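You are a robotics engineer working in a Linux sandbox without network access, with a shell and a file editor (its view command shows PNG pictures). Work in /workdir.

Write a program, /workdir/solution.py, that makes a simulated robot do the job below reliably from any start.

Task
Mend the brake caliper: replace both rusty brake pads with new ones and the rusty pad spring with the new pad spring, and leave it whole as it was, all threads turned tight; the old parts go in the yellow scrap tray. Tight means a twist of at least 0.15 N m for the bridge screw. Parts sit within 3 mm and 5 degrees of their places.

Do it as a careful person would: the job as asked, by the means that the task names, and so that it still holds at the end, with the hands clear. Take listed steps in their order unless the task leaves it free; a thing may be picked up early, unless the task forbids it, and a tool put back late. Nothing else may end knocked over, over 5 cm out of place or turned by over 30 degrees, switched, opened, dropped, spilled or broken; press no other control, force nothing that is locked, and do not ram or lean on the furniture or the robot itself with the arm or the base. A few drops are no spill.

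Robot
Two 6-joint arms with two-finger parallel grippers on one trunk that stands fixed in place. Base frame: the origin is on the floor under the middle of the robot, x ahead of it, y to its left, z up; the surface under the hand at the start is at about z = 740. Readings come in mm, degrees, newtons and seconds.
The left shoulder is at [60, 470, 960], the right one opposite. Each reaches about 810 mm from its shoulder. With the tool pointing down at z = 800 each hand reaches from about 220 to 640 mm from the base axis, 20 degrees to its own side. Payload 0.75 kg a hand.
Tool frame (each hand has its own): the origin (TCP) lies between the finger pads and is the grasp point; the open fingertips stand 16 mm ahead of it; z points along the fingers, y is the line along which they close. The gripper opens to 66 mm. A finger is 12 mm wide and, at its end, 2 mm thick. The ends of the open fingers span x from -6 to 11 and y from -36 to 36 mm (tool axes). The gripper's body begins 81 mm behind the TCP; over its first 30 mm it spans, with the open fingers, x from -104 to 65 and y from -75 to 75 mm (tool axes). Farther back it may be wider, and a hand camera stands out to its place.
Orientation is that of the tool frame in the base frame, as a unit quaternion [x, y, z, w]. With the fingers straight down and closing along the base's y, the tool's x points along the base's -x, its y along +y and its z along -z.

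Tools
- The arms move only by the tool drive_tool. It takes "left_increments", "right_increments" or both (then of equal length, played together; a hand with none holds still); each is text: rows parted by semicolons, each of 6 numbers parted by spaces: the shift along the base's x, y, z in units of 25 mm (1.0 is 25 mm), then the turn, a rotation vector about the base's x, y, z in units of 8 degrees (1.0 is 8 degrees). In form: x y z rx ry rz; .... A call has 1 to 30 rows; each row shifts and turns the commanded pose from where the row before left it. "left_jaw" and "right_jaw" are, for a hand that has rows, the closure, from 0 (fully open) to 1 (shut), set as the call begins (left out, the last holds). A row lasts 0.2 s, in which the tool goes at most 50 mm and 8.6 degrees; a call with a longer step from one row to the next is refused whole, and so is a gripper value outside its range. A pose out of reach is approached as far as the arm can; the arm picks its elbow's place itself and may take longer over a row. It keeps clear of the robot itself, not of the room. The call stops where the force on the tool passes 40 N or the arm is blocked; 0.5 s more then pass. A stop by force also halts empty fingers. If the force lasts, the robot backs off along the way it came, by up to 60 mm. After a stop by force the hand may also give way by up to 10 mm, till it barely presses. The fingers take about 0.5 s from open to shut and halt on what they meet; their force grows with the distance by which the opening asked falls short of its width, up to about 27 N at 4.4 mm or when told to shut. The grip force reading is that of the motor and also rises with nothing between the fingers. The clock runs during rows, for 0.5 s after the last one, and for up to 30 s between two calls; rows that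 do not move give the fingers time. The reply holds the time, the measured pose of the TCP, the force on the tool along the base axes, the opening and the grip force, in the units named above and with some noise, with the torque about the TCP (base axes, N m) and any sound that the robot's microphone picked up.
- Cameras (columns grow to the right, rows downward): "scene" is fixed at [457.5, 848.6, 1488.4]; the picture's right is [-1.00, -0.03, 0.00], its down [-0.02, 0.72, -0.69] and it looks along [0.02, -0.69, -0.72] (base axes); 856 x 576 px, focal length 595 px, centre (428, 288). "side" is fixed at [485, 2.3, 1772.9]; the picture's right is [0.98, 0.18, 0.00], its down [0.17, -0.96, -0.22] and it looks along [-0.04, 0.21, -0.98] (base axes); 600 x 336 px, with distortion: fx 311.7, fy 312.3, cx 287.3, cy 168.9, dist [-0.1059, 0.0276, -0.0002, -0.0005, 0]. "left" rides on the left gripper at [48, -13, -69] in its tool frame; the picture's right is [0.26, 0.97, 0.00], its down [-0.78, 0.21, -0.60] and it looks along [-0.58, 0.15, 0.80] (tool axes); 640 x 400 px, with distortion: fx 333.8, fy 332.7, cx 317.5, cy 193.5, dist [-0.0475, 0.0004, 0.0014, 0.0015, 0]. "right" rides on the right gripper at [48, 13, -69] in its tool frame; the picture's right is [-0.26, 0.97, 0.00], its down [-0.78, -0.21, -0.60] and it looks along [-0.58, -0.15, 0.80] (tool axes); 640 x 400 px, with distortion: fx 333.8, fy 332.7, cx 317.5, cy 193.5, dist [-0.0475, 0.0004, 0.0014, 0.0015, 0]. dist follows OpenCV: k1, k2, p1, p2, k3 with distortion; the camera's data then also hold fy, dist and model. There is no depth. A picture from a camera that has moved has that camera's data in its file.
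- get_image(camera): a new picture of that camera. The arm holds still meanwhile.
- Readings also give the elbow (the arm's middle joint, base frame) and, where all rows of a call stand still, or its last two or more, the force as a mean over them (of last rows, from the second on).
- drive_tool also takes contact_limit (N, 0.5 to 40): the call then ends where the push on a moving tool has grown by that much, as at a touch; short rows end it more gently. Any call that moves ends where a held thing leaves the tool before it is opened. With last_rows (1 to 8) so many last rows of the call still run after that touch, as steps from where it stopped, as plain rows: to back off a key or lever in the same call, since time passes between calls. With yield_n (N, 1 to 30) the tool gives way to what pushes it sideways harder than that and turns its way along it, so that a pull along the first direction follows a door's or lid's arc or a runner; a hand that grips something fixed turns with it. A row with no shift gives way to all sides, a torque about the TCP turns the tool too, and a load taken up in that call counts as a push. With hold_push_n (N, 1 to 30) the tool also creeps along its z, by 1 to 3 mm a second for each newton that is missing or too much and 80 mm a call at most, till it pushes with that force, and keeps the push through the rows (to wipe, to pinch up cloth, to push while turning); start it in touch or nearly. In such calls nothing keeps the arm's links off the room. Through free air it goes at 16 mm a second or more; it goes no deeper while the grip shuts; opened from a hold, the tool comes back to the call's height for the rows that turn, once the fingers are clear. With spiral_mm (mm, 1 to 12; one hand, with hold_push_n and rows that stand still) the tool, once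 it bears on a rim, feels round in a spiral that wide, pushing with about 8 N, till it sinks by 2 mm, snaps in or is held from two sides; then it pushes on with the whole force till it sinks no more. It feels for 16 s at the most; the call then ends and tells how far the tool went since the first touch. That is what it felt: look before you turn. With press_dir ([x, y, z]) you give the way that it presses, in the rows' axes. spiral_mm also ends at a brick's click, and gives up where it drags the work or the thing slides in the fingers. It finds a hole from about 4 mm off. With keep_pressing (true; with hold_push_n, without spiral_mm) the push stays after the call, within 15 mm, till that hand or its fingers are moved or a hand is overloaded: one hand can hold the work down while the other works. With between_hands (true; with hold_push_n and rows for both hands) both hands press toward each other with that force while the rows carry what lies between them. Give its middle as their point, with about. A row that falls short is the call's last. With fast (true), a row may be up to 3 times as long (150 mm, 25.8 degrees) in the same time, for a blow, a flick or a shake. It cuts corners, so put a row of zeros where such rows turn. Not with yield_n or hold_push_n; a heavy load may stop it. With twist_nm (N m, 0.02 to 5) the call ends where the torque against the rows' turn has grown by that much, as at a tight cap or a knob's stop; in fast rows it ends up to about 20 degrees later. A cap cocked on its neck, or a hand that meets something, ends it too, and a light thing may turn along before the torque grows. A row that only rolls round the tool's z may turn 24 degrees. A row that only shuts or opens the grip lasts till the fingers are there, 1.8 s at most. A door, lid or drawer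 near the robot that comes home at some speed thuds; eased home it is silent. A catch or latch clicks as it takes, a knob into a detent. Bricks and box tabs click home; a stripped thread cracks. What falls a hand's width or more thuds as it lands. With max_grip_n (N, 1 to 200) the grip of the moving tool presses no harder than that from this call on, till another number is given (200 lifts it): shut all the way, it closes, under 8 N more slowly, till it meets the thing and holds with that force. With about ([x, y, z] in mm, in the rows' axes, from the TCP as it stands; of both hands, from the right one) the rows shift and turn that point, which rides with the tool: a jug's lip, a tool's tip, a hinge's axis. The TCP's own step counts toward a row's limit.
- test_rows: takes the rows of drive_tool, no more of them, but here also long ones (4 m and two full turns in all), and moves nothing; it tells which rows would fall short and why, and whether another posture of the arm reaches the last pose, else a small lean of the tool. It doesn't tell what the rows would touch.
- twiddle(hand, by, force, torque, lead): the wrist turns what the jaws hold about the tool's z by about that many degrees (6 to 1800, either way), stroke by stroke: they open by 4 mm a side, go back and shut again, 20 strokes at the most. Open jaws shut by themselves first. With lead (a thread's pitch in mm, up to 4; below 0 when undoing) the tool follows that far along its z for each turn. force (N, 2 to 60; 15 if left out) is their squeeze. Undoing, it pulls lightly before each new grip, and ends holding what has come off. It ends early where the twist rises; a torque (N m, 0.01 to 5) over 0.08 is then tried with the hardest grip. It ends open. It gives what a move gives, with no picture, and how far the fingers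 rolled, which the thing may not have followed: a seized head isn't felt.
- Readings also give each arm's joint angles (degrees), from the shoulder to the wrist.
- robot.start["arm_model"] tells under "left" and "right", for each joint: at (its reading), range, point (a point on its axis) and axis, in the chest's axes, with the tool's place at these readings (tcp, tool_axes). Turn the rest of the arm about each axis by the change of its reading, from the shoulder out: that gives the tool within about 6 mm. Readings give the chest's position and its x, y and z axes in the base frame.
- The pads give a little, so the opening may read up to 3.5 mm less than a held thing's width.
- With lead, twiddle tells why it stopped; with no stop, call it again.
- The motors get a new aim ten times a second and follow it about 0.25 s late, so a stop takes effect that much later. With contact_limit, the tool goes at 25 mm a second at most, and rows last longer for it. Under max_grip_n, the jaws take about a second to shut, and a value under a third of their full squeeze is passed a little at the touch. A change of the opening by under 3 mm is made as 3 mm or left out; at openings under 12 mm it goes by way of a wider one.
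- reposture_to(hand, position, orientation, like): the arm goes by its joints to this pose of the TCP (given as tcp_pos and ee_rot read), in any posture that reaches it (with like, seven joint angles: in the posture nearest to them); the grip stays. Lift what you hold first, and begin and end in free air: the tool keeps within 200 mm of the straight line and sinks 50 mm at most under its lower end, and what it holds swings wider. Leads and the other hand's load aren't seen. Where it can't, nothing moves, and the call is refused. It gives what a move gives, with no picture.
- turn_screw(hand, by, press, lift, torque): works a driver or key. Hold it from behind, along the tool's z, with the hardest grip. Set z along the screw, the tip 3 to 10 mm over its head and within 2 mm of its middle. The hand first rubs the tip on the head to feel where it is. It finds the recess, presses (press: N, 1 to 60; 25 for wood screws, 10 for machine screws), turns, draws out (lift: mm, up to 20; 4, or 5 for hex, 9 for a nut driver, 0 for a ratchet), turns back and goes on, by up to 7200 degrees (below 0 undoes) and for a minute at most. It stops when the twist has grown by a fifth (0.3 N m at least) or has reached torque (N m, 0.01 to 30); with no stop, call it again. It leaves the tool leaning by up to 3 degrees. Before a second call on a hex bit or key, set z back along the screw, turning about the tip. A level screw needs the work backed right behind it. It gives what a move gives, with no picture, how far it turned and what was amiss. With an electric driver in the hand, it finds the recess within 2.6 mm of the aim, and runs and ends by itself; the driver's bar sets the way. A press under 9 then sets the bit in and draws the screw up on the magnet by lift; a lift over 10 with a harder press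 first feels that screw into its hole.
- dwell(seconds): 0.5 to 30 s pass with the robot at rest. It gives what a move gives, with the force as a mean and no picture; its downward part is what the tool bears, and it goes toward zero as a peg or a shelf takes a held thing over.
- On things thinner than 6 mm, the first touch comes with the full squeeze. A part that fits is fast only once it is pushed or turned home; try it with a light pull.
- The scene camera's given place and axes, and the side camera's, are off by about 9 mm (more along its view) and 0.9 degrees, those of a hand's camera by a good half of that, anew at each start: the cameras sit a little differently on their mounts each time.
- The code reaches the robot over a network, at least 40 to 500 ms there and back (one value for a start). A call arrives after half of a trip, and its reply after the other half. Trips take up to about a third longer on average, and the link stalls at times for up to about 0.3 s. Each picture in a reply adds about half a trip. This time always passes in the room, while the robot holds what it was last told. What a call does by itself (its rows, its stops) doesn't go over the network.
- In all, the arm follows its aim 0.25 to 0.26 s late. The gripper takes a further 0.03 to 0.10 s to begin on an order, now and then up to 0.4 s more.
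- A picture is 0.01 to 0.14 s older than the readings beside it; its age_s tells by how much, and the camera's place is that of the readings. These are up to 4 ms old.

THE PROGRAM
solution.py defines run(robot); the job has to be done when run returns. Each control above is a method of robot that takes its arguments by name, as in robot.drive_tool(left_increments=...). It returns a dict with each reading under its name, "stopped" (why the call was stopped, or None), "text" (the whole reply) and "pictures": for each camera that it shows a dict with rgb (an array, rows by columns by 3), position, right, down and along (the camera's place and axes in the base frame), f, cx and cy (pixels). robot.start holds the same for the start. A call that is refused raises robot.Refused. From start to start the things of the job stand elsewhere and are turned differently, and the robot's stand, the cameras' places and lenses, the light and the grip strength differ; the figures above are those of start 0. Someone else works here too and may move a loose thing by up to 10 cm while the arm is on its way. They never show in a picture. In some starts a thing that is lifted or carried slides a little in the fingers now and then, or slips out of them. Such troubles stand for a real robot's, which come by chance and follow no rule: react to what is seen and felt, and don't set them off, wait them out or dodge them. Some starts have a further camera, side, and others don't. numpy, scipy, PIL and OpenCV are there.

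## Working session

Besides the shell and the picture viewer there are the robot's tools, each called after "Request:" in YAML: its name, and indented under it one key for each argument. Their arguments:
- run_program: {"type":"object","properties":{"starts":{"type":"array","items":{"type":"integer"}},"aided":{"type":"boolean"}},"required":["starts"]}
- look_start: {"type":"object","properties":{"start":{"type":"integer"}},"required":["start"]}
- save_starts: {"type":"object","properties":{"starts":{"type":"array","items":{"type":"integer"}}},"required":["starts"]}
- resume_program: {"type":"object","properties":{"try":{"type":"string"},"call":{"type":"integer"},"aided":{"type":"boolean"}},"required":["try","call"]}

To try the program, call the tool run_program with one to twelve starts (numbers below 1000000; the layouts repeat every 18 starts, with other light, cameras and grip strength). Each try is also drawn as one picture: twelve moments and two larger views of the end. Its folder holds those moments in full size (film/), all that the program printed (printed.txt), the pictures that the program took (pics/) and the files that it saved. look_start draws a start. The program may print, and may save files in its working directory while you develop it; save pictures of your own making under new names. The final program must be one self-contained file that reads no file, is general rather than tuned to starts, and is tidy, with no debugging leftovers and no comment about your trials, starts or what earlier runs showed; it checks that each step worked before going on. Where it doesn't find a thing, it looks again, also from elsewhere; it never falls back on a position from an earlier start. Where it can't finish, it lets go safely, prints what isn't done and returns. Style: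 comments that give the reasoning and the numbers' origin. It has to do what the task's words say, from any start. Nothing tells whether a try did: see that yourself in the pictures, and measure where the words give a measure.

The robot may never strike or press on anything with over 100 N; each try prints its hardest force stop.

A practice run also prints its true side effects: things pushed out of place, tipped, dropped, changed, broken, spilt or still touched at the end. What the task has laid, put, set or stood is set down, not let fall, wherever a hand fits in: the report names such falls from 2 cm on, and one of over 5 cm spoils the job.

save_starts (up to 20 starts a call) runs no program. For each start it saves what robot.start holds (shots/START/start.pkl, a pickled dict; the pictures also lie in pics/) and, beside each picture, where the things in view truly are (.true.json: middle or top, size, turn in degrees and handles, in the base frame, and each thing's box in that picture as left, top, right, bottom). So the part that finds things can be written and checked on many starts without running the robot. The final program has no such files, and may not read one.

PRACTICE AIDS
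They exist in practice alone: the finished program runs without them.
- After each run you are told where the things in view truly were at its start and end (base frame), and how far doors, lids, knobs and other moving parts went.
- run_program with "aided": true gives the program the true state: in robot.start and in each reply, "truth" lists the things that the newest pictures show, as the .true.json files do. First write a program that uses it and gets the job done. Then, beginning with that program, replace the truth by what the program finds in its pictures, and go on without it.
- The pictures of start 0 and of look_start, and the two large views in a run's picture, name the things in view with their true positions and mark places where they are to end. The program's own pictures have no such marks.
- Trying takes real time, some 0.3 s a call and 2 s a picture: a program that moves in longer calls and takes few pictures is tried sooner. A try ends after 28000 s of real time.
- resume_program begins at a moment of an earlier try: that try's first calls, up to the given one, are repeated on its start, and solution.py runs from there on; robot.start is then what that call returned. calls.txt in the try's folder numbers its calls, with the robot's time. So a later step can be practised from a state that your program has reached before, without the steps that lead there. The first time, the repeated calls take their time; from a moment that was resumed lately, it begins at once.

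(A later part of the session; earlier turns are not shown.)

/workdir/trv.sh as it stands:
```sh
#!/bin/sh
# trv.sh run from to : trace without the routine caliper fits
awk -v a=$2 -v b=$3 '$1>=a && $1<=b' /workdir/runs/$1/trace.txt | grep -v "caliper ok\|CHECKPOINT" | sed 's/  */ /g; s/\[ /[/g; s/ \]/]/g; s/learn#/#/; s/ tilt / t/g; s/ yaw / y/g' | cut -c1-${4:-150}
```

```bash
cd /workdir && ./trv.sh 040_start0 640 770 170 | grep -v "settle\|lower" | cut -c1-150 | head -60; echo; ./trv.sh 043_start15 440 500 150 | grep -v "settle\|lower"; grep REPLY runs/043_start15/trace.txt | cut -c1-120
```

```text
 640 1326 #59 p62 r bridge NO 74/0.51 d 0.0/0.0 at [-150.8 -173. 36.] y159 t0 ERR [0.2 1. -0.] y0 t10
 640 1326 #60 p62 r bridge ok 124/0.91 d 0.1/0.0 at [-150.9 -173.4 36.3] y159 t10 ERR [0.1 0.6 0.3] y0 t10
 640 1326 refit [-0.1 -0. -0.2 0.1 10.3 0.1] gap 25.4
 646 1335 release at [-149. -166.3 21.8] y160 t2 ERR [2. 7.7 -14.2] y1 t10 lead [-0.5 2.8 0.7 -0.2 -0.3 0.1]
 648 1337 REPLY drive_tool None | 
 651 1341 ## carry
 653 1344 pick bridge left w 25.2 x0.0 lean 5 [-62. 64. 52. -2. 58. 49.] at [-148.9 -166.1 8.4] y160 t0 ERR [2.1 7.9 -27.6] y1 t10
 660 1368 #61 p63 l bridge ok 67/0.61 d 1.3/0.6 at [-148.6 -167.1 8.5] y160 t0 ERR [0.4 3.9 -20.5] y-1 t19
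 663 1370 #62 p64 l bridge NO 62/0.47 d 0.0/0.0 at [-148.6 -167.1 8.5] y160 t0 ERR [0.4 3.9 -20.5] y-1 t19
 663 1370 ## the bridge is not where it was; trying again
 663 1370 whereabouts bridge [321.7 -17.6 740.1]
 676 1397 wit#1 [319.3 -23.1 759.9] up [-0. 0.3 0.9]
 678 1407 #63 p68 l bridge ok 137/0.98 d 0.7/0.9 at [-150.2 -170.4 28.4] y161 t20 ERR [-1.2 0.6 -0.6] y0 t19
 680 1414 #64 p69 l bridge ok 134/0.99 d 1.0/0.5 at [-150.1 -169.9 28.9] y162 t19 ERR [-1.1 1.1 -0.1] y1 t19
 680 1414 located True None [-0. 0.3 0.9] at [-150.1 -169.9 28.9] y162 t19 ERR [-1.1 1.1 -0.1] y1 t19
 680 1414 pick bridge left w 25.2 x0.0 lean 14 [-59. 56. 64. -9. 47. -126.] at [-150.1 -169.9 28.9] y162 t19 ERR [-1.1 1.1 -0.1] y1 t19
 684 1420 #65 p70 l bridge ok 111/1.00 d 0.4/0.3 at [-149.9 -169.8 28.8] y162 t19 ERR [-0.9 1.2 -0.2] y1 t19
 686 1422 #66 p71 l bridge ok 130/0.98 d 0.4/0.2 at [-149.8 -169.6 28.9] y162 t19 ERR [-0.8 1.4 -0.1] y1 t19
 694 1429 #67 p72 l bridge ok 136/0.97 d 0.4/0.3 at [-149.7 -169.4 28.9] y162 t19 ERR [-0.7 1.6 -0.1] y1 t19
 696 1433 shut 25.2 force 27
 700 1437 #68 p73 l bridge ok 134/0.95 d 2.1/0.7 at [-148.5 -168.1 60.4] y161 t19 ERR [0.5 3.9 -1.6] y0 t19
 700 1437 set_down None [320. 0. 740.] 140
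 702 1442 #69 p74 l bridge ok 129/0.94 d 0.5/0.2 at [-150.7 -151.4 36.] y139 t0 ERR [1.3 2.6 -0.] y0 t1
 710 1452 release at [-149.3 -150.6 -1.5] y140 t0 ERR [2.7 3.4 -37.5] y1 t1 lead [0.2 1.6 0. -0.3 -0.6 0.3]
 715 1458 ## carry
 715 1458 pick new spring right w 20 x0.0 lean 0 [48. 57. 67. -2. 55. -11.] at [-74.9 -249.2 6.9] y-120 t0 ERR [0.1 -0.2 0.9] y-0 t0
 723 1488 #70 p75 r new spring ok 147/0.99 d 0.7/0.1 at [-75.4 -249.6 7.] y-120 t0 ERR [-0.4 -0.6 1.] y-0 t0
 726 1490 #71 p76 r new spring ok 159/0.96 d 0.3/0.1 at [-75.4 -249.5 7.1] y-120 t0 ERR [-0.4 -0.5 1.1] y-0 t0
 728 1492 #72 p77 r new spring ok 145/0.97 d 0.2/0.1 at [-75.5 -249.6 7.1] y-120 t0 ERR [-0.5 -0.6 1.1] y-0 t0
 732 1498 shut 20.6 force 27
 734 1500 #73 p78 r new spring ok 151/0.92 d 1.5/0.7 at [-72.2 -248.5 37.6] y-120 t0 ERR [-0.2 -0.5 0.6] y-0 t0
 734 1500 set_down None [395. -75. 740.] -120
 736 1502 #74 p79 r new spring ok 149/0.90 d 0.1/0.1 at [-76.2 -226.2 32.] y-120 t0 ERR [-0.2 -0.2 1.] y-0 t1
 738 1506 release at [-74.3 -222.6 7.3] y-120 t0 ERR [1.7 3.4 -23.7] y-0 t1 lead [-0.2 1.1 0.8 -0. -0.5 0.1]
 743 1513 ## carry
 743 1513 pick bridge right w 25.2 x0.0 lean 5 [62. 60. 60. -3. 54. 13.] at [-149.3 -150.7 8.5] y139 t0 ERR [4.7 -1.7 -4.5] y2 t90
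 746 1517 #75 p80 r bridge NO 55/0.47 d 0.0/0.0 at [-149.3 -150.7 8.5] y139 t0 ERR [4.7 -1.7 -4.5] y2 t90
 748 1518 #76 p81 r bridge NO 63/0.46 d 0.0/0.0 at [-149.3 -150.7 8.5] y139 t0 ERR [4.7 -1.7 -4.5] y2 t90
 748 1518 ## the bridge is not where it was; trying again
 748 1518 whereabouts bridge [320.7 -1.1 740.]
 761 1545 wit#2 [321.8 -4.2 752.4] up [-1. -0. 0.] [321.4 -3.7 755.9] up [0.8 0. -0.6]
 764 1560 #77 p85 r bridge ok 158/0.98 d 0.9/0.8 at [-154.6 -148.8 13.1] y-2 t90 ERR [-0.6 0.2 0.1] y41 t90
 767 1567 #78 p86 r bridge ok 163/0.98 d 0.5/0.4 at [-154.4 -149. 12.9] y-6 t90 ERR [-0.4 -0. -0.1] y37 t90
 767 1567 located True None [-1. -0. -0.] at [-154.4 -149. 12.9] y-6 t90 ERR [-0.4 -0. -0.1] y37 t90
 767 1567 ## the bridge lies where no hand gets at it; trying again
 767 1567 whereabouts bridge [320.7 -1.1 740.]

 441 953 #10 p11 r new spring ok 146/0.99 d 0.9/0.1 at [-66.6 -385.7 6.6] y147 t0 ERR [2.4 0.3 0.6] y0 t0
 443 955 #11 p12 r new spring ok 153/0.96 d 0.4/0.1 at [-66.3 -386. 6.5] y147 t0 ERR [2.7 0. 0.5] y0 t0
 447 958 #12 p13 r new spring ok 130/0.91 d 0.2/0.0 at [-66.4 -386. 6.5] y147 t0 ERR [2.6 0. 0.5] y0 t0
 450 962 shut 20.0 force 22
 452 964 #13 p14 r new spring ok 128/0.84 d 0.6/0.6 at [-67. -386.9 35.5] y147 t1 ERR [3. 0.1 0.5] y0 t0
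 452 964 set_down None [470. -175. 740.] 160
 454 970 #14 p15 r new spring ok 125/0.83 d 0.2/0.3 at [-56.4 -274.2 29.8] y161 t0 ERR [2.6 -0.2 0.8] y-0 t0
 457 974 release at [-55.7 -271.6 6.3] y160 t0 ERR [3.3 2.4 -22.7] y-1 t0 lead [-0.3 1.2 0.4 -0.1 -0.5 -0.4]
 461 980 ## carry
 461 980 pick bridge right w 25.2 x0.0 lean 0 [47. 51. 78. 3. 51. 35.] at [-152.5 -216.7 8.2] y-80 t0 ERR [3.5 1.3 -27.8] y0 t0
 464 986 #15 p16 r bridge ok 61/0.88 d 6.2/1.0 at [-150.3 -222.1 8.2] y-81 t0 ERR [5.7 -4.1 -27.8] y-1 t0
 467 988 #16 p17 r bridge ok 54/0.74 d 1.2/0.2 at [-149.7 -222.9 8.3] y-81 t0 ERR [6.3 -4.9 -27.7] y-1 t0
 469 991 REPLY drive_tool stopped in row 2 (right hand): the force on the tool passed its limit at 41 N (the readings are from after the stop); the co
 473 995 REPLY drive_tool stopped in row 2 (right hand): the force on the tool passed its limit at 45 N (the readings are from after the stop); the co
 476 999 REPLY drive_tool stopped in row 2 (right hand): the force on the tool passed its limit at 42 N (the readings are from after the stop); the co
 478 1000 #17 p18 r bridge NO 0/0.00 d 0.0/0.0 at [-149.7 -222.9 8.3] y-81 t0 ERR [2.3 -9.9 -27.7] y-1 t0
 478 1000 ## the bridge is not where it was; trying again
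 478 1000 whereabouts bridge [375.3 -122.5 740.1]
 491 1029 wit#0
 430   934 REPLY drive_tool stopped in row 1 (right hand): the force on the tool passed its limit at 40 N (the readings 
 433   936 REPLY drive_tool stopped in row 1 (right hand): the force on the tool passed its limit at 40 N (the readings 
 469   991 REPLY drive_tool stopped in row 2 (right hand): the force on the tool passed its limit at 41 N (the readings 
 473   995 REPLY drive_tool stopped in row 2 (right hand): the force on the tool passed its limit at 45 N (the readings 
 476   999 REPLY drive_tool stopped in row 2 (right hand): the force on the tool passed its limit at 42 N (the readings 
```

```bash
cd /workdir && ls && wc -l src/*.py && cat src/a_geom.py | head -150
```

```text
__pycache__
an1.py
an2.py
an3.py
an4.py
an5.py
an6.py
bd.sh
build.sh
cal0.pkl
cal1.pkl
carry.py
d3
dev.py
drv.py
ed.py
finger.pkl
fv.py
kin.py
layouts.py
lg.py
lib0.py
m1.txt
m2.txt
m_boss.py
m_cal.py
m_cal2.py
m_finger.py
m_kin.py
m_rack.py
m_spring.py
m_steel.py
m_tray.py
meas.py
mk.sh
mock.py
mon.txt
mont.py
old
pics
pl6.py
plot.py
runs
s014.pkl
s015.pkl
s016.pkl
sag.py
shots
shv.py
solution.py
src
src_025
st1.py
start0
summ.py
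t1.py
t2.py
t_dbg.py
t_drv.py
t_flip.py
t_flip2.py
t_h2.py
t_hand.py
t_holes.py
t_hunt.py
t_niche.py
t_reach.py
t_reach2.py
t_refit.py
t_room.py
trs.py
trs2.py
tru.py
trv.sh
tw.py
v
wv.py
wv2.py
x1.py
x2.py
x3.py
x4.py
x5.py
x6.py
x7.py
x8.py
x_carry.py
x_common.py
x_dev.py
x_drop.py
x_flip.py
x_tw.py
zoom.py
   114 src/a_geom.py
    93 src/b_shape.py
   145 src/c_parts.py
   380 src/d_see.py
   233 src/e_arm.py
   141 src/f_cell.py
   267 src/g_move.py
   360 src/h_hand.py
   194 src/i_screw.py
   420 src/j_job.py
  2347 total
from collections import namedtuple
from functools import lru_cache
from itertools import islice

import cv2
import numpy as np
from scipy import ndimage
from scipy.spatial import ConvexHull
from scipy.spatial.transform import Rotation

norm = np.linalg.norm
EX, EY, EZ = np.eye(3)
ORIGIN = np.zeros(3)


# ---------------------------------------------------------------------------------------------
# Poses. A pose is a 4 x 4 matrix in mm. A small change of a pose is six numbers: a shift in mm
# and a rotation vector in degrees, both along the base axes, turning about a named point.
# ---------------------------------------------------------------------------------------------

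def turn(vector):
    return Rotation.from_rotvec(vector, degrees=True).as_matrix()


def turn_of(matrix):
    return Rotation.from_matrix(matrix).as_rotvec(degrees=True)


def rot_x(angle):
    c, s = np.cos(np.radians(angle)), np.sin(np.radians(angle))
    return np.array([[1., 0, 0], [0, c, -s], [0, s, c]])


def rot_y(angle):
    c, s = np.cos(np.radians(angle)), np.sin(np.radians(angle))
    return np.array([[c, 0, s], [0, 1., 0], [-s, 0, c]])


def rot_z(angle):
    c, s = np.cos(np.radians(angle)), np.sin(np.radians(angle))
    return np.array([[c, -s, 0], [s, c, 0], [0, 0, 1.]])


def pose(position=(0, 0, 0), rotation=np.eye(3)):
    result = np.eye(4)
    result[:3, :3], result[:3, 3] = rotation, position
    return result


def inv(a):
    return pose(-a[:3, :3].T @ a[:3, 3], a[:3, :3].T)


def carry(a, points):
    return np.asarray(points, float) @ a[:3, :3].T + a[:3, 3]


def shifted(a, shift):
    return pose(shift) @ a


def raised(a, height):
    return shifted(a, EZ * height)


def backed(tool, distance):
    """The tool drawn back along its fingers."""
    return tool @ pose((0, 0, -distance))


def motion(change, about=ORIGIN):
    """The pose that applies a change of six numbers about the given point."""
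    rotation = turn(change[3:])
    return pose(about + change[:3] - rotation @ about, rotation)


def turned(a, vector, about):
    return motion(np.r_[ORIGIN, vector], about) @ a


def change_between(a, b, about=None):
    """The six numbers that take pose a to pose b, about a's origin unless a point is given."""
    about = a[:3, 3] if about is None else about
    step = b @ inv(a)
    return np.r_[carry(step, about) - about, turn_of(step[:3, :3])]


def unit(vector):
    return vector / norm(vector, axis=-1, keepdims=True)


def angle_between(a, b):
    return np.degrees(np.arccos(np.clip(unit(a) @ unit(b), -1, 1)))


def yaw_of(a):
    return np.degrees(np.arctan2(a[1, 0], a[0, 0]))


def wrapped(angle, period=360):
    return (angle + period / 2) % period - period / 2


def spread(mm, degrees):
    """Covariance of a change, from standard deviations (one number, or one for each axis)."""
    return np.diag(np.r_[np.ones(3) * mm, np.ones(3) * degrees] ** 2)


def lever(offset):
    """Maps a change about one point to the same change about a point lying `offset` from it."""
    result = np.eye(6)
    result[:3, 3:] = np.radians(np.cross(offset, np.eye(3)))
    return result
```

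```bash
cd /workdir && cat src/b_shape.py src/c_parts.py
```

```text
# ---------------------------------------------------------------------------------------------
# Shapes. Every thing is a few convex solids, each of one paint.
# ---------------------------------------------------------------------------------------------

GREY, DARK, YELLOW, RED, RUST, BLUE, TEAL, GREEN, DIM, STEEL = range(10)


class Solid:
    """A convex hull. `trust` weighs its outline in a fit; at 0 it only hides what lies behind."""

    def __init__(self, points, paint, trust=1.0):
        self.points, self.paint, self.trust = np.asarray(points, float), paint, trust
        hull = ConvexHull(self.points)
        _, first, face = np.unique(hull.equations.round(3) + 0.0, axis=0, return_index=True,
                                   return_inverse=True)
        self.planes, face = hull.equations[first], face.ravel()
        self.triangles, self.normals = self.points[hull.simplices], hull.equations[:, :3]
        self.edges = [(*sorted(set(hull.simplices[i]) & set(hull.simplices[j])), face[i], face[j])
                      for i, near in enumerate(hull.neighbors) for j in near
                      if i < j and face[i] != face[j]]


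class Shape:
    """Solids that move as one, with points every 1.5 mm along their edges."""

    def __init__(self, solids):
        self.solids = solids
        self.planes = np.vstack([s.planes for s in solids])
        self.starts = np.cumsum([0] + [len(s.planes) for s in solids[:-1]])
        self.paints = np.array([s.paint for s in solids])
        self.corners = np.vstack([s.points for s in solids])
        self.middle = (self.corners.min(0) + self.corners.max(0)) / 2
        self.radius = norm(self.corners - self.middle, axis=1).max()
        rows = []
        for solid, start in zip(solids, self.starts):
            for a, b, face, other in solid.edges if solid.trust else []:
                a, b = solid.points[a], solid.points[b]
                count = int(np.ceil(norm(b - a) / 1.5))
                rows += [np.r_[a + (b - a) * (k + .5) / count, (b - a) / count, start + face,
                               start + other, solid.paint, solid.trust] for k in range(count)]
        rows = np.array(rows).reshape(-1, 10)
        self.spots, self.steps, self.trust = rows[:, :3], rows[:, 3:6], rows[:, 9]
        self.faces, self.spot_paint = rows[:, 6:8].astype(int), rows[:, 8].astype(int)

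    def hit(self, origin, rays):
        """How far along each ray (in its own lengths) the shape begins, and the paint there."""
        slope = (rays @ self.planes[:, :3].T).astype(np.float32)
        slope[slope == 0] = 1e-9
        reach = -(self.planes[:, :3] @ origin + self.planes[:, 3]).astype(np.float32) / slope
        enter = np.maximum.reduceat(np.where(slope < 0, reach, -np.inf), self.starts, axis=1)
        leave = np.minimum.reduceat(np.where(slope > 0, reach, np.inf), self.starts, axis=1)
        enter[(enter >= leave) | (leave <= 0)] = np.inf
        return enter.min(1), self.paints[enter.argmin(1)]

    def clearance(self, points):
        """A lower bound on each point's distance from the shape; below 0 inside it."""
        depth = points @ self.planes[:, :3].T + self.planes[:, 3]
        return np.maximum.reduceat(depth, self.starts, axis=1).min(1)

    def skin(self, count):
        """At most so many points spread over the surface, with the normal and the paint at each."""
        corners, normals, paints = (np.concatenate(x) for x in zip(*(
            (solid.triangles, solid.normals, [solid.paint] * len(solid.normals)) for solid in self.solids)))
        areas = np.cumsum(norm(np.cross(corners[:, 1] - corners[:, 0], corners[:, 2] - corners[:, 0]), axis=1))
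        k = np.searchsorted(areas, (np.arange(count) + .5) / count * areas[-1])
        points = np.einsum("nc,ncx->nx", np.random.default_rng(0).dirichlet((1, 1, 1), count), corners[k])
        outer = self.clearance(points + .5 * normals[k]) > .2
        return points[outer], normals[k[outer]], paints[k[outer]]


def joined(*members):
    """One shape from several, each given with its place."""
    return Shape([Solid(carry(place, solid.points), solid.paint, solid.trust)
                  for shape, place in members for solid in shape.solids])


def box(xs, ys, zs):
    return np.array([[x, y, z] for x in xs for y in ys for z in zs], float)


def slab(half_x, half_y, radius, zs, middle=(0, 0), count=5):
    """Corner points of an upright prism over a rectangle with rounded corners."""
    arc = np.radians(np.linspace(0, 90, count))
    quarter = np.c_[half_x - radius + radius * np.cos(arc), half_y - radius + radius * np.sin(arc)]
    ring = np.vstack([quarter * (a, b) for a in (1, -1) for b in (1, -1)])
    return np.array([[x + middle[0], y + middle[1], z]
                     for x, y in np.unique(ring.round(6), axis=0) for z in zs])


def disc(radius, zs, middle=(0, 0), count=6):
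    return slab(radius, radius, radius, zs, middle, count)


# ---------------------------------------------------------------------------------------------
# The things of the job. Sizes are in mm, measured by fitting these solids to close pictures.
# Fixtures have their origin on the bench under their middle; loose parts as noted.
# ---------------------------------------------------------------------------------------------

BENCH = 740.        # height of the bench top, from the task
DECK = 96.          # the caliper's machined top face, over the bench
SCREW_SPAN = 56.    # each threaded hole lies this far along the caliper from its middle
PAD_SEAT = 18.5     # a seated pad's middle lies this far from the disc's middle plane
PAD_HEIGHT = 76.    # and this high over the bench
SPRING_SEAT = 90.   # the spring lies on the pads' shoulders, between their tabs
HEAD_SEAT = 112.    # a tight screw's head bears on the bridge at this height
PITCH = 1.25        # M8
SCREW_FREE = 7.7    # a screw that has left its thread stands this much higher
TRAY_FLOOR = 4.

# Paint, then mean and deviation of colour_features() for it.
PAINTS = [(GREY, (-.1, 0, 0), (.3, .04, .07)), (DARK, (-1.3, 0, 0), (.35, .06, .08)),
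          (YELLOW, (-.45, .17, -1.1), (.35, .08, .35)), (RED, (-.8, 1.0, -.5), (.3, .3, .2)),
          (RUST, (-1., .35, -.4), (.35, .1, .14)), (BLUE, (-.6, -.55, .85), (.35, .2, .25)),
          (TEAL, (-.85, -.45, .35), (.3, .13, .1)), (GREEN, (-.6, -.7, -.2), (.3, .2, .12))]


def across(points):
    """Lays an upright prism along x: its outline then spans y and z."""
    return points[:, [2, 0, 1]]


@lru_cache(maxsize=200)
def finger_shape(gap):
    """Both fingers at an opening, in the tool's axes: a wedge to the tip, and the bow behind it."""
    y = gap / 2
    wedge = np.vstack([box((-2, 8), (y, y + 1.7), [16]), box((-16.6, 16.1), (y + 4, y + 19.7), [-25])])
    bow = np.vstack([box((-17.5, 17), (y + 4, y + 21), [-23]), box((-22, 20), [y + 38], [-36]),
                     box((-36, 27), (y + 9, y + 42), [-80])])
    return Shape([Solid(points * (1, side, 1), DARK, trust)
                  for side in (1, -1) for points, trust in ((wedge, 1), (bow, 0))])


@lru_cache(maxsize=70)
def hand_shape(gap):
    """What may touch things: the fingers, their rail, the motor, a camera on either side, the wrist."""
    y = gap / 2
    bow = np.vstack([box((-17.5, 17), (y + 4, y + 21), [-23]), box((-23, 23), (y + 6, y + 38), [-40]),
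                     box((-19, 19), (y + 6, y + 42), [-80])])
    rail = np.vstack([box((-21, 21), (-75, 75), (-79, -103)), box((-24, 33), (-25, 25), (-79, -103))])
    housing = np.vstack([box([x], (-22, 22), [z]) for x, z in ((-103, -94), (-113, -117), (-72, -140),
                                                               (-25, -105), (-25, -140))])
    bodies = [bow, bow * (1, -1, 1), rail, box((-30, 30), (-32, 32), (-100, -190)), housing,
              box((36, 66), (-25, 25), (-65, -95)), box((-38, 38), (-38, 38), (-165, -240))]
    return Shape([*finger_shape(gap).solids[::2], *(Solid(points, DARK) for points in bodies)])


def stand_shape():
    """The table that the arms stand on; it is higher than the bench."""
    return Shape([Solid(box((-200, 235), (-700, 700), (0, 150)), DARK, 0)])


def ring(points, halves, paint, trust):
    """Four solids that make up a convex body with an upright rectangular opening through it."""
    solids = []
    for side in (1, -1):
        for axis, half in enumerate(halves):
            outer = points[side * points[:, axis] > 0]
            inner = outer.copy()
            inner[:, axis] = side * half
            solids.append(Solid(np.vstack([outer, inner]), paint, trust))
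    return solids


def caliper_shape():
    """Lengthwise along y. The window for the pads is 52 by 84; four pieces surround it."""
    face = slab(37.9, 67.7, 6.5, (DECK - .4, DECK - .2))
    body = np.vstack([slab(38, 67.8, 6.5, [DECK - .4]), slab(40.7, 70.5, 10, [DECK - 3.2]),
                      slab(41.7, 71.5, 10, (44, DECK - 6)), slab(38.7, 68.5, 10, [39])])
    solids = [Solid(box((-61.7, 61.7), (-103.8, 103.8), (0, 9.7)), TEAL),
              Solid(box((-10.5, 10.5), (-72, 72), (9, 74)), GREY, 0),
              *ring(face, (26, 42), GREY, 1), *ring(body, (26.3, 42.3), RED, .3)]
    for side in (1, -1):
        solids += [Solid(box((side * 26, side * 26.3), (-42, 42), (40, DECK - .4)), DARK, 0),
                   Solid(box((-26, 26), (side * 42, side * 42.3), (40, DECK - .4)), DARK, 0),
                   Solid(np.vstack([box((-10, 10), [side * 60, side * 72], (9, 57)),
                                    box((-10, 10), [side * 90], (9, 35))]), GREY, 0),
                   Solid(disc(5.5, (DECK - 1, DECK + 4), (0, side * SCREW_SPAN), 3), GREY, 0)]
        for end in (1, -1):
            piston = np.vstack([disc(20.7, (side * 36, side * 52.2), (end * 21, 66), 4),
                                disc(17.7, [side * 55.2], (end * 21, 66), 4)])
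            solids += [Solid(across(piston), RED, .2),
                       Solid(across(disc(6.4, (side * 38, side * 50.4), (end * 58, 76), 3)), DARK, .1),
                       Solid(disc(5.3, (9.7, 14), (side * 49.3, end * 91.3), 3), GREY, .3)]
    return Shape(solids)


def rack_shape():
    """The rack of new pads; its two slots run along y."""
    return Shape([Solid(box((-42, 42), (-50, 50), (0, 19.5)), DARK),
                  Solid(box((-42, 42), (-66, 66), (0, 3)), DARK),
                  *(Solid(disc(5.3, (3, 8), (0, y), 3), GREY, .3) for y in (-58, 58))])


def key_shape():
    """The hex key in its block, about the key's shaft; the block runs along +y."""
    handle = np.vstack([slab(37.7, 8.7, 6, (100, 112)), slab(34.7, 4.7, 3, (96, 116))])
    return Shape([Solid(box((-14, 14), (-16, 114), (0, 34.5)), GREY, 0),
                  Solid(box((-14, 14), (-32, 130), (0, 8)), GREY, 0),
                  Solid(disc(3.2, (34, 90), count=3), DARK), Solid(handle, GREEN),
                  Solid(disc(6, (83.5, 98), count=3), GREEN, .2),
                  *(Solid(disc(4.6, (34.4, 34.6), (0, y)), DARK) for y in (62, 98))])


def tray_shape():
    """Lengthwise along y; its wall ends in a wider lip."""
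    wall = np.vstack([slab(83, 108, 10, [0]), slab(84, 109, 11, [36])])
    return Shape([Solid(slab(75, 100, 10, (0, TRAY_FLOOR)), YELLOW, 0), *ring(wall, (74, 99), YELLOW, 1),
                  *ring(slab(88, 113, 17, (36, 40)), (77, 102), YELLOW, 1)])


def pad_shape(plate):
    """Origin in the middle of its 14 x 82 x 64 box; the lining faces +x, the tab is on top."""
    return Shape([Solid(across(slab(41, 22.9, 4.2, (-7, -2.3), (0, -9.1), 4)), plate),
                  Solid(across(slab(13.9, 15.9, 4.5, (-7, -2.3), (0, 15.9), 4)), plate),
                  Solid(across(slab(38.5, 22, 4, (-2.3, 6.8), (0, -9), 4)), DIM, .15)])


def bridge_shape():
    """Origin between its feet, level with their soles; lengthwise along y."""
    bar = np.vstack([slab(13.05, 69.2, 13, (9, 15), count=7), slab(12, 68.2, 12, (8, 16), count=7)])
    return Shape([Solid(bar, YELLOW),
                  *(Solid(disc(11.9, (0, 8.5), (0, y)), YELLOW) for y in (-SCREW_SPAN, SCREW_SPAN))])


def screw_shape():
    """Origin under the head, 13 wide and 8 high; the M8 shank reaches 25 down from there."""
    return Shape([Solid(np.vstack([disc(6.5, (0, 7.5)), disc(5.9, [8.1])]), DARK),
                  Solid(disc(3.5, (-25, 0), count=4), DARK, .5)])


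def spring_shape(paint):
    """Origin under its middle. A bent sheet: two flat wings along y and a hump between them."""
    solids = [Solid(box((-19, 19), (-8.2, 8.2), (11.8, 12.6)), paint)]
    for side in (1, -1):
        wall = np.vstack([box((-19, 19), (9.9, 10.7), [0]), box((-19, 19), (7.4, 8.2), [12.6])])
        solids += [Solid(points * (1, side, 1), paint) for points in (wall, box((-19, 19), (10.6, 40), (0, .8)))]
    return Shape(solids)
```

```bash
cd /workdir && cat src/d_see.py
```

```text
# ---------------------------------------------------------------------------------------------
# Pictures, and fitting shapes to them.
# ---------------------------------------------------------------------------------------------

def camera_pose(data):
    axes = np.array([data["right"], data["down"], data["along"]], float).T
    return pose(data["position"], Rotation.from_matrix(axes).as_matrix())


def on_plane(camera, rays, height):
    """Where sight lines meet a level plane."""
    rays = rays @ camera[:3, :3].T
    return camera[:3, 3] + rays * (height - camera[2, 3]) / np.minimum(rays[..., 2:], -1e-3)


def over_bench(points):
    return (points[..., 0] > 250) & (points[..., 0] < 850) & (abs(points[..., 1]) < 680)


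class Lens:
    def __init__(self, data):
        self.size = np.array(np.shape(data["rgb"])[1::-1])
        self.focal = np.array([data["f"], data.get("fy", data["f"])], float)
        self.centre = np.array([data["cx"], data["cy"]], float)
        self.dist = np.array(data.get("dist", np.zeros(5)), float)

    def _bend(self, flat):
        k1, k2, p1, p2, k3 = self.dist
        x, y = flat[..., 0], flat[..., 1]
        r2 = np.minimum(x * x + y * y, 2.2)
        gain = 1 + r2 * (k1 + r2 * (k2 + r2 * k3))
        return np.stack([x * gain + 2 * p1 * x * y + p2 * (r2 + 2 * x * x),
                         y * gain + 2 * p2 * x * y + p1 * (r2 + 2 * y * y)], -1)

    def pixels(self, points):
        """Where points given in the camera's own axes show."""
        flat = points[..., :2] / np.maximum(points[..., 2:], 5.)
        return self._bend(np.clip(flat, -4, 4)) * self.focal + self.centre

    def rays(self, pixels):
        """Sight lines through pixels, in the camera's own axes and of depth 1."""
        aim = (np.asarray(pixels, float) - self.centre) / self.focal
        flat = aim.copy()
        for _ in range(5):
            flat += aim - self._bend(flat)
        return np.concatenate([flat, np.ones_like(flat[..., :1])], -1)

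    def shows(self, pixels, margin=3):
        return ((pixels >= margin) & (pixels <= self.size - 1 - margin)).all(-1)


class Picture(Lens):
    """A picture, and for each paint a map of how likely each pixel is to show it."""

    def __init__(self, data, cast=None):
        super().__init__(data)
        self.rgb, self.given, self.lens = np.asarray(data["rgb"], np.float32), camera_pose(data), Lens(data)
        self.grid = np.stack(np.meshgrid(np.arange(2, self.size[0], 4), np.arange(2, self.size[1], 4)), -1)
        self.cast = cast
        features = self._colour_features()
        odds = np.zeros((STEEL + 1, *self.rgb.shape[:2]), np.float32)
        for paint, mean, deviation in PAINTS:
            miss = (((features - np.float32(mean)) / np.float32(deviation)) ** 2).sum(2)
            odds[paint] = (1 + miss / 6) ** -4.5 / np.prod(deviation)
        self.paint = odds / odds.sum(0)
        # A lining is as grey as the bench, only dimmer, by 0.35 to 1 in log brightness.
        self.paint[DIM] = self.paint[[GREY, DARK]].sum(0) * np.clip((.5 - abs(features[..., 0] + .68)) / .14, 0, 1)
        # Bright steel shines from dark grey to white, but always about 0.09 bluer than the bench.
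        tint = cv2.GaussianBlur(features[..., 2], (0, 0), .9)
        self.paint[STEEL] = self.paint[GREY] * np.clip(np.minimum(tint - .03, .24 - tint) / .035, 0, 1)

    def _colour_features(self):
        """Log brightness, red-green and blue-yellow, all relative to the bench's grey."""
        logs = np.log(self.rgb[2::4, 2::4] + 10)
        light = logs.mean(2)
        grey = (np.ptp(logs, axis=2) < .33) & (light >= np.percentile(light, 95) - .45)
        if self.cast is None:
            bench = grey & over_bench(on_plane(self.given, self.rays(self.grid), BENCH))
            self.cast = np.median((logs - light[..., None])[bench], axis=0) if bench.any() else np.zeros(3)
        white = self.cast + (np.median(light[grey]) if grey.sum() > 100 else np.log(180))
        logs = np.log(cv2.GaussianBlur(self.rgb, (0, 0), .7) + 10) - np.float32(white - .05)
        red, green, blue = np.moveaxis(logs, 2, 0)
        return np.dstack([(red + green + blue) / 3, red - green, blue - (red + green) / 2])

    def uncovered(self, camera, things):
        """For every fourth pixel, whether none of the things shows there."""
        depth = first_hit(camera, self.rays(self.grid.reshape(-1, 2)), things)[0]
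        return np.isinf(depth).reshape(self.grid.shape[:2])


def sample(image, pixels):
    pixels = pixels.astype(np.float32)
    return cv2.remap(image, pixels[..., 0], pixels[..., 1], cv2.INTER_LINEAR,
                     borderMode=cv2.BORDER_REPLICATE)


def first_hit(camera, rays, things):
    """Depth and paint of the nearest thing along sight lines; the bench counts as grey."""
    depth, paint = np.full(len(rays), np.inf), np.full(len(rays), GREY)
    for shape, place in things:
        local = inv(place) @ camera
        turned_rays = rays @ local[:3, :3].T
        off = norm(np.cross(unit(turned_rays), shape.middle - local[:3, 3]), axis=1)
        near = np.flatnonzero(off < shape.radius)
        if len(near):
            reach, colour = shape.hit(local[:3, 3], turned_rays[near])
            paint[near] = np.where(reach < depth[near], colour, paint[near])
            depth[near] = np.minimum(depth[near], reach)
    return depth, paint


class Outline:
    """The points where some things' silhouettes should part two paints in a picture."""

    def __init__(self, picture, camera, things, others=(), margin=3, most=420, side=2.5):
        parts = []
        for shape, place in things:
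            facing = shape.planes @ np.r_[carry(inv(place), camera[:3, 3]), 1] > 0
            rim = facing[shape.faces[:, 0]] != facing[shape.faces[:, 1]]
            outward = shape.planes[shape.faces[rim], :3].sum(1)
            parts.append((carry(place, shape.spots[rim]), shape.steps[rim] @ place[:3, :3].T,
                          outward @ place[:3, :3].T, shape.spot_paint[rim], shape.trust[rim]))
        points, steps, outward, paint, trust = (np.concatenate(x) for x in zip(*parts))
        view = inv(camera)
        local = carry(view, points)
        pixels = picture.pixels(local)
        along = picture.pixels(carry(view, points + .1 * steps)) - pixels
        length = 10 * norm(along, axis=1) * picture.shows(pixels, margin) * (local[:, 2] > 15)
        # One point for about every 3 px of outline, so that near and far edges count alike.
        marks = np.cumsum(length) // max(3., length.sum() / (2 * most))
        keep = np.flatnonzero(np.diff(marks, prepend=0) > 0)
        points, outward, paint, trust, local, pixels, along = (
            x[keep] for x in (points, outward, paint, trust, local, pixels, along))
        normals = unit(along[:, ::-1] * (1, -1))
        out = picture.pixels(carry(view, points + .01 * outward)) - pixels
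        normals *= np.where((out * normals).sum(1) < 0, -1, 1)[:, None]
        probes = np.vstack([pixels + k * normals for k in (-.5, -side, .7, side)])
        depth, seen = first_hit(camera, picture.rays(probes), [*things, *others])
        depth, seen = depth.reshape(4, -1), seen.reshape(4, -1)
        keep = ((depth[0] > local[:, 2] - 2.5) & (seen[0] == paint) & (seen[1] == paint)
                & (seen[2] == seen[3]) & (seen[3] != paint))
        self.points, self.pixels, self.normals = points[keep], pixels[keep], normals[keep]
        self.inner, self.outer, self.trust = paint[keep], seen[3][keep], trust[keep]
        self.picture, self.view = picture, view

    def slopes(self, about):
        """Pixels of travel of each point for each of the six numbers of a change."""
        moved = [carry(self.view @ motion(.01 * change, about), self.points) for change in np.eye(6)]
        return np.moveaxis(self.picture.pixels(np.array(moved)) - self.pixels, 0, 2) * 100

    def edges(self, reach):
        """Along each normal: offsets of colour steps, and how well each suits the two paints."""
        offsets = np.arange(-reach - 3, reach + 3.1, .5)
        line = self.pixels[:, None] + offsets[:, None] * self.normals[:, None]
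        along = self.normals[:, None, ::-1] * (1, -1)
        colours = sum(sample(self.picture.rgb, line + k * along) for k in (-1, 0, 1)) / 3
        lead = np.zeros(line.shape[:2])
        for paint in set(self.inner) | set(self.outer):
            sign = 1. * (self.inner == paint) - .5 * (self.outer == paint)
            lead += sign[:, None] * sample(self.picture.paint[paint], line)
        count = len(offsets) - 12
        suits = sum(lead[:, k:k + count] - lead[:, 12 - k:12 - k + count] for k in (0, 1, 2, 3)) / 4
        slope = sum(colours[:, 6 + k:6 + k + count] - colours[:, 6 - k:6 - k + count] for k in (1, 2))
        slope = norm(slope, axis=2)
        # Steel loses its tint at a grazing view, so there any sharp step from a grey counts too.
        grey = sample(self.picture.paint[GREY], line)[:, 2:2 + count] * (self.inner == STEEL)[:, None]
        suits = np.maximum(suits, grey * np.clip((slope - 12) / 50, 0, .5))
        before, here, after = slope[:, :-2], slope[:, 1:-1], slope[:, 2:]
        peak = (here > before) & (here >= after) & self.picture.shows(line[:, 7:-7], 2)
        fine = .25 * (before - after) / np.minimum(before - 2 * here + after, -1e-6)
        worth = np.clip(suits[:, 1:-1], 0, 1) * (here / slope.max(1, keepdims=True).clip(12)) ** .5
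        return offsets[7:-7] + np.clip(fine, -.25, .25), peak * worth


class Fit:
    """A fitted motion of the things (base frame), its covariance and how much outline agreed."""

    def __init__(self, step, covariance=None, count=0, share=0.):
        self.step, self.covariance, self.count, self.share = step, covariance, count, share

    def good(self, count=40, share=.6):
        return self.count >= count and self.share >= share


def contrast(line, paints, free, pixels, side):
    """For trial places of an outline's points: how well they part their paints, summed."""
    score, valid = 0, True
    for sign in (-1, 1):
        x, y = np.moveaxis(np.rint(pixels + sign * side * line.normals).astype(int), -1, 0)
        valid &= free[(y // 4 + 1).clip(0, free.shape[0] - 1), (x // 4 + 1).clip(0, free.shape[1] - 1)]
        x, y = x.clip(0, paints.shape[2] - 1), y.clip(0, paints.shape[1] - 1)
        score = score - sign * (paints[line.inner, y, x] - .5 * paints[line.outer, y, x])
    return (score * valid).sum(-1)


def blurred(paints, blur):
    return np.array([cv2.GaussianBlur(paint, (0, 0), blur) for paint in paints])


def rough_search(picture, camera, things, others, covariance, about):
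    """A change within the covariance under which the outline parts the right paints best."""
    line = Outline(picture, camera, things, margin=-70, most=200, side=4)
    if len(line.points) < 10:
        return np.zeros(6)
    free, chance = np.pad(picture.uncovered(camera, others), 1), np.random.default_rng(0)
    slopes, root = line.slopes(about), np.linalg.cholesky(covariance)
    mean, scatter = np.zeros(6), 1.3 * np.eye(6)
    for blur, counts in ((4, (3000, 1000)), (2.5, (600, 600)), (1.5, (400, 400))):
        paints = blurred(picture.paint, blur)
        for count in counts:
            draws = mean + chance.standard_normal((count, 6)) @ scatter.T
            pixels = line.pixels + np.tensordot(draws @ root.T, slopes, (1, 2))
            score = contrast(line, paints, free, pixels, blur + 1) - .4 * (draws ** 2).sum(1)
            best = draws[np.argsort(-score)[:25]]
            mean = best[:10].mean(0)
            scatter = np.linalg.cholesky(np.cov(best.T) + .1 * scatter @ scatter.T)
    return root @ best[0]


def fit(picture, camera, things, others, covariance, about, search=False):
    """Moves `things` as one, within the covariance (about a point), onto their outline."""
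    stiffness, change = np.linalg.inv(covariance), np.zeros(6)
    if search:
        change = rough_search(picture, camera, things, others, covariance, about)
    for reach, widths in ((12, (6, 5, 4, 3, 2.5)), (6, (3, 2.2, 1.6, 1.2)), (4, (1.2, .9, .7, .7))):
        step = motion(change, about)
        line = Outline(picture, camera, [(shape, step @ place) for shape, place in things], others)
        if len(line.points) < 8:
            return Fit(np.eye(4))
        offsets, worth = line.edges(reach)
        slopes = (line.normals[:, :, None] * line.slopes(about + change[:3])).sum(1)
        more = np.zeros(6)
        for width in widths:
            miss = offsets - (slopes @ more)[:, None]
            odds = worth * np.exp(-.5 * (miss / width) ** 2)
            total = odds.sum(1)
            aim = (odds * offsets).sum(1) / (total + 1e-9)
            # Neighbouring points share their errors: about eight of them count as one.
            weight = line.trust * total / (total + .12) / (8 * (.7 * width) ** 2)
            known = stiffness + slopes.T @ (weight[:, None] * slopes)
            more = np.linalg.solve(known, slopes.T @ (weight * aim) - stiffness @ change)
        change = change + more
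    agreed = ((abs(offsets - (slopes @ more)[:, None]) < 1.2) & (worth > .2)).any(1)
    return Fit(motion(change, about), np.linalg.inv(known), int(agreed.sum()),
               float(np.average(agreed, weights=line.trust)))


def patches(picture, camera, paint, height, size, free):
    """Points on a level plane where a paint gathers over about `size` mm, the strongest first."""
    points = np.stack(np.meshgrid(np.arange(250, 850, 4.), np.arange(-680, 680, 4.), [height]), -1)[:, :, 0]
    local = carry(inv(camera), points)
    pixels = picture.pixels(local)
    shown = picture.paint[paint] * cv2.resize(np.float32(free), tuple(picture.size))
    seen = sample(cv2.GaussianBlur(shown, (0, 0), 1), pixels) * picture.shows(pixels) * (local[..., 2] > 30)
    gathered = cv2.GaussianBlur(np.float32(seen), (0, 0), size / 12)
    peaks = (gathered == cv2.dilate(gathered, np.ones((9, 9)))) & (gathered > max(.04, .2 * gathered.max()))
    return points[peaks][np.argsort(-gathered[peaks])]


def hunt(picture, camera, shape, paint, rests, others):
    """Places on the bench where the shape, in one of its resting poses, fits; the best first."""
    free = picture.uncovered(camera, others)
    marked = np.vstack([solid.points for solid in shape.solids if solid.paint == paint])
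    size = np.ptp(marked, axis=0).prod() ** (1 / 3)
    steps = np.linspace(-1, 1, 15) * (8 + .3 * size)
    shifts = np.array([[x, y] for x in steps for y in steps])
    height = carry(rests[0], marked.mean(0))[2]
    paints, trials = blurred(picture.paint, 1.5), []
    for point in patches(picture, camera, paint, height, size, free)[:6]:
        for rest in rests:
            place = shifted(rest, (point - carry(rest, marked.mean(0))) * (1, 1, 0))
            line = Outline(picture, camera, [(shape, place)], margin=-40, most=100, side=2)
            if len(line.points) >= 12:
                pixels = line.pixels + np.tensordot(shifts, line.slopes(point)[..., :2], (1, 2))
                score = contrast(line, paints, np.pad(free, 1), pixels, 2.5) / (len(line.points) + 10)
                trials.append((score.max(), shifted(place, np.r_[shifts[score.argmax()], 0])))
    found = []
    for _, place in sorted(trials, key=lambda trial: -trial[0])[:4]:
        about = carry(place, shape.middle)
        result = fit(picture, camera, [(shape, place)], others, spread((6, 6, 4), (1, 1, 8)), about)
        if result.good(14, .6):
            found.append((result.share - 3 / result.count, result.step @ place))
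    return sorted(found, key=lambda entry: -entry[0])


class Witness:
    """What a picture says about a fallen part: by how much each pixel suits each paint better
    than it suits the things known to lie there."""

    def __init__(self, picture, camera, others):
        self.picture, self.camera, self.others = picture, camera, others
        self.depth, behind = (each.reshape(picture.grid.shape[:2]).repeat(4, 0).repeat(4, 1)
                              for each in first_hit(camera, picture.rays(picture.grid.reshape(-1, 2)), others))
        paints = picture.paint.copy()
        # Shadows on the bench look like lining; steel may glare, and does not always show its tint.
        glare = np.clip((picture.rgb.min(2) - 235) / 12, 0, 1)
        paints[STEEL] = np.maximum(paints[STEEL], glare)
        paints[GREY] *= 1 - np.maximum(paints[STEEL], .6 * paints[DIM])
        paints[STEEL] = (picture.paint[GREY] + paints[STEEL]) / 2
        self.gain = blurred(paints - np.take_along_axis(paints, behind[None], 0), 1.2)

    def says(self, points, paint):
        """The gain where these points show, and whether they do."""
        local = carry(inv(self.camera), points)
        pixels = self.picture.pixels(local)
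        x, y = np.moveaxis(np.int32(pixels + .5).clip(0, self.picture.size - 1), -1, 0)
        shown = self.picture.shows(pixels) & (local[..., 2] > 30) & (local[..., 2] < self.depth[y, x] + 3)
        return self.gain[paint, y, x] * shown, shown


def lattice(*axes):
    return np.stack(np.meshgrid(*axes, indexing="ij"), -1)


def clusters(witnesses, paint, near, gaps):
    """Points around `near`, on or just over something, where the pictures agree on a paint."""
    span = np.arange(-210, 211, 6.)
    points = lattice(near[0] + span, near[1] + span, BENCH + np.arange(2, 170, 6.))
    gains, shown = zip(*(witness.says(points, paint) for witness in witnesses))
    ranked = np.sort(np.where(shown, gains, 1).clip(0), axis=0)
    agreed = (.85 * ranked[0] + .15 * ranked[-len(ranked) // 2] * (np.sum(shown, axis=0) > 2))
    agreed *= (np.sum(shown, axis=0) >= min(2, len(witnesses))) & over_bench(points)
    agreed[agreed > .02] *= gaps(points[agreed > .02]) < 35
    mass = ndimage.gaussian_filter(agreed, 2) / (1 + (norm((points - near)[..., :2], axis=-1) / 200) ** 2)
    peaks = (mass == ndimage.maximum_filter(mass, 11)) & (mass > max(.01, .2 * mass.max()))
    return points[peaks][np.argsort(-mass[peaks])]


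def likeliest(witnesses, shape, point, gaps, niches):
    """The poses near a point in which the shape covers most of what looks like it, with their scores.

    Many random attitudes are improved side by side. `gaps` tells how far points are from other
    things; the shape can neither lie in those nor float over them. A pose in a close slot is hard
    to hit on by chance, so the `niches` that take the shape are tried as they are, and preferred."""
    skin, normals, paints = shape.skin(450)
    span, chance = np.arange(-75, 76, 3.), np.random.default_rng(0)
    room = np.array([gaps(sheet.reshape(-1, 3)).reshape(len(span), -1) for sheet in point + lattice(span, span, span)])
    sunk = (-1.5 - room).clip(0, 10)
    aloft = (span - np.maximum.accumulate(np.where(room < 0, span, -100), axis=2) - 4.5).clip(0, 15)

    def scores(turns, middles, every):
        points = (skin[::every] - shape.middle) @ turns.transpose(0, 2, 1) + middles[:, None]
        cells = tuple(np.moveaxis(np.int32((points - point - span[0]) / 3 + .5).clip(0, len(span) - 1), -1, 0))
        total = -.3 * sunk[cells].mean(1) - .006 * aloft[cells].min(1)
        for witness in witnesses:
            facing = (unit(witness.camera[:3, 3] - middles)[:, None] @ turns @ normals[::every].T)[:, 0]
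            total += (witness.says(points, paints[::every])[0] * facing.clip(0)).mean(1)
        return total

    def improved(turns, middles, sizes, every):
        for size in sizes:
            steps = size * chance.standard_normal((len(turns), 24, 6)) * chance.random((len(turns), 24, 1))
            steps[:, 0] = 0
            turns = (turn(2 * steps[..., 3:].reshape(-1, 3)).reshape(-1, 24, 3, 3) @ turns[:, None]).reshape(-1, 3, 3)
            middles = (middles[:, None] + steps[..., :3]).reshape(-1, 3)
            score = scores(turns, middles, every)
            best = score.reshape(-1, 24).argmax(1) + np.arange(0, len(score), 24)
            turns, middles = turns[best], middles[best]
        order = np.argsort(-score[best])
        return turns[order], middles[order], score[best][order]

    turns, middles = Rotation.random(4000, 0).as_matrix(), point + 9 * chance.standard_normal((4000, 3))
    best = np.argsort(-scores(turns, middles, 4))[:90]
    turns, middles, _ = improved(turns[best], middles[best], (12, 12, 10, 8, 8, 6, 6, 4), 4)
    # The parts look much alike when turned over, so the best few are tried each way round.
    flips = np.array([np.eye(3), rot_x(180), rot_y(180), rot_z(180)])
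    origins = (middles - turns @ shape.middle)[:7].repeat(4, 0)
    turns = (turns[:7, None] @ flips).reshape(-1, 3, 3)
    turns, middles, _ = improved(turns, origins + turns @ shape.middle, (10, 10, 8, 6, 6, 4, 4, 3, 3), 2)
    alike = np.einsum("aij,bij->ab", turns, turns) > 1 + 2 * np.cos(np.radians(25))
    best = np.flatnonzero(~np.tril(alike, -1).any(1))[:6]
    turns, middles, score = improved(turns[best], middles[best], (4, 4, 3, 3, 2, 2, 2, 1.5, 1.5, 1, 1), 1)
    for niche in niches:
        if norm(carry(niche, shape.middle) - point) < 45:
            worth = scores(niche[None, :3, :3], carry(niche, shape.middle)[None], 1)[0]
            if worth > .8 * score[0]:
                return [(worth, niche)]
    return [(score[k], pose(middles[k] - turns[k] @ shape.middle, turns[k]))
            for k in range(len(score)) if score[k] > .75 * score[0]]
```

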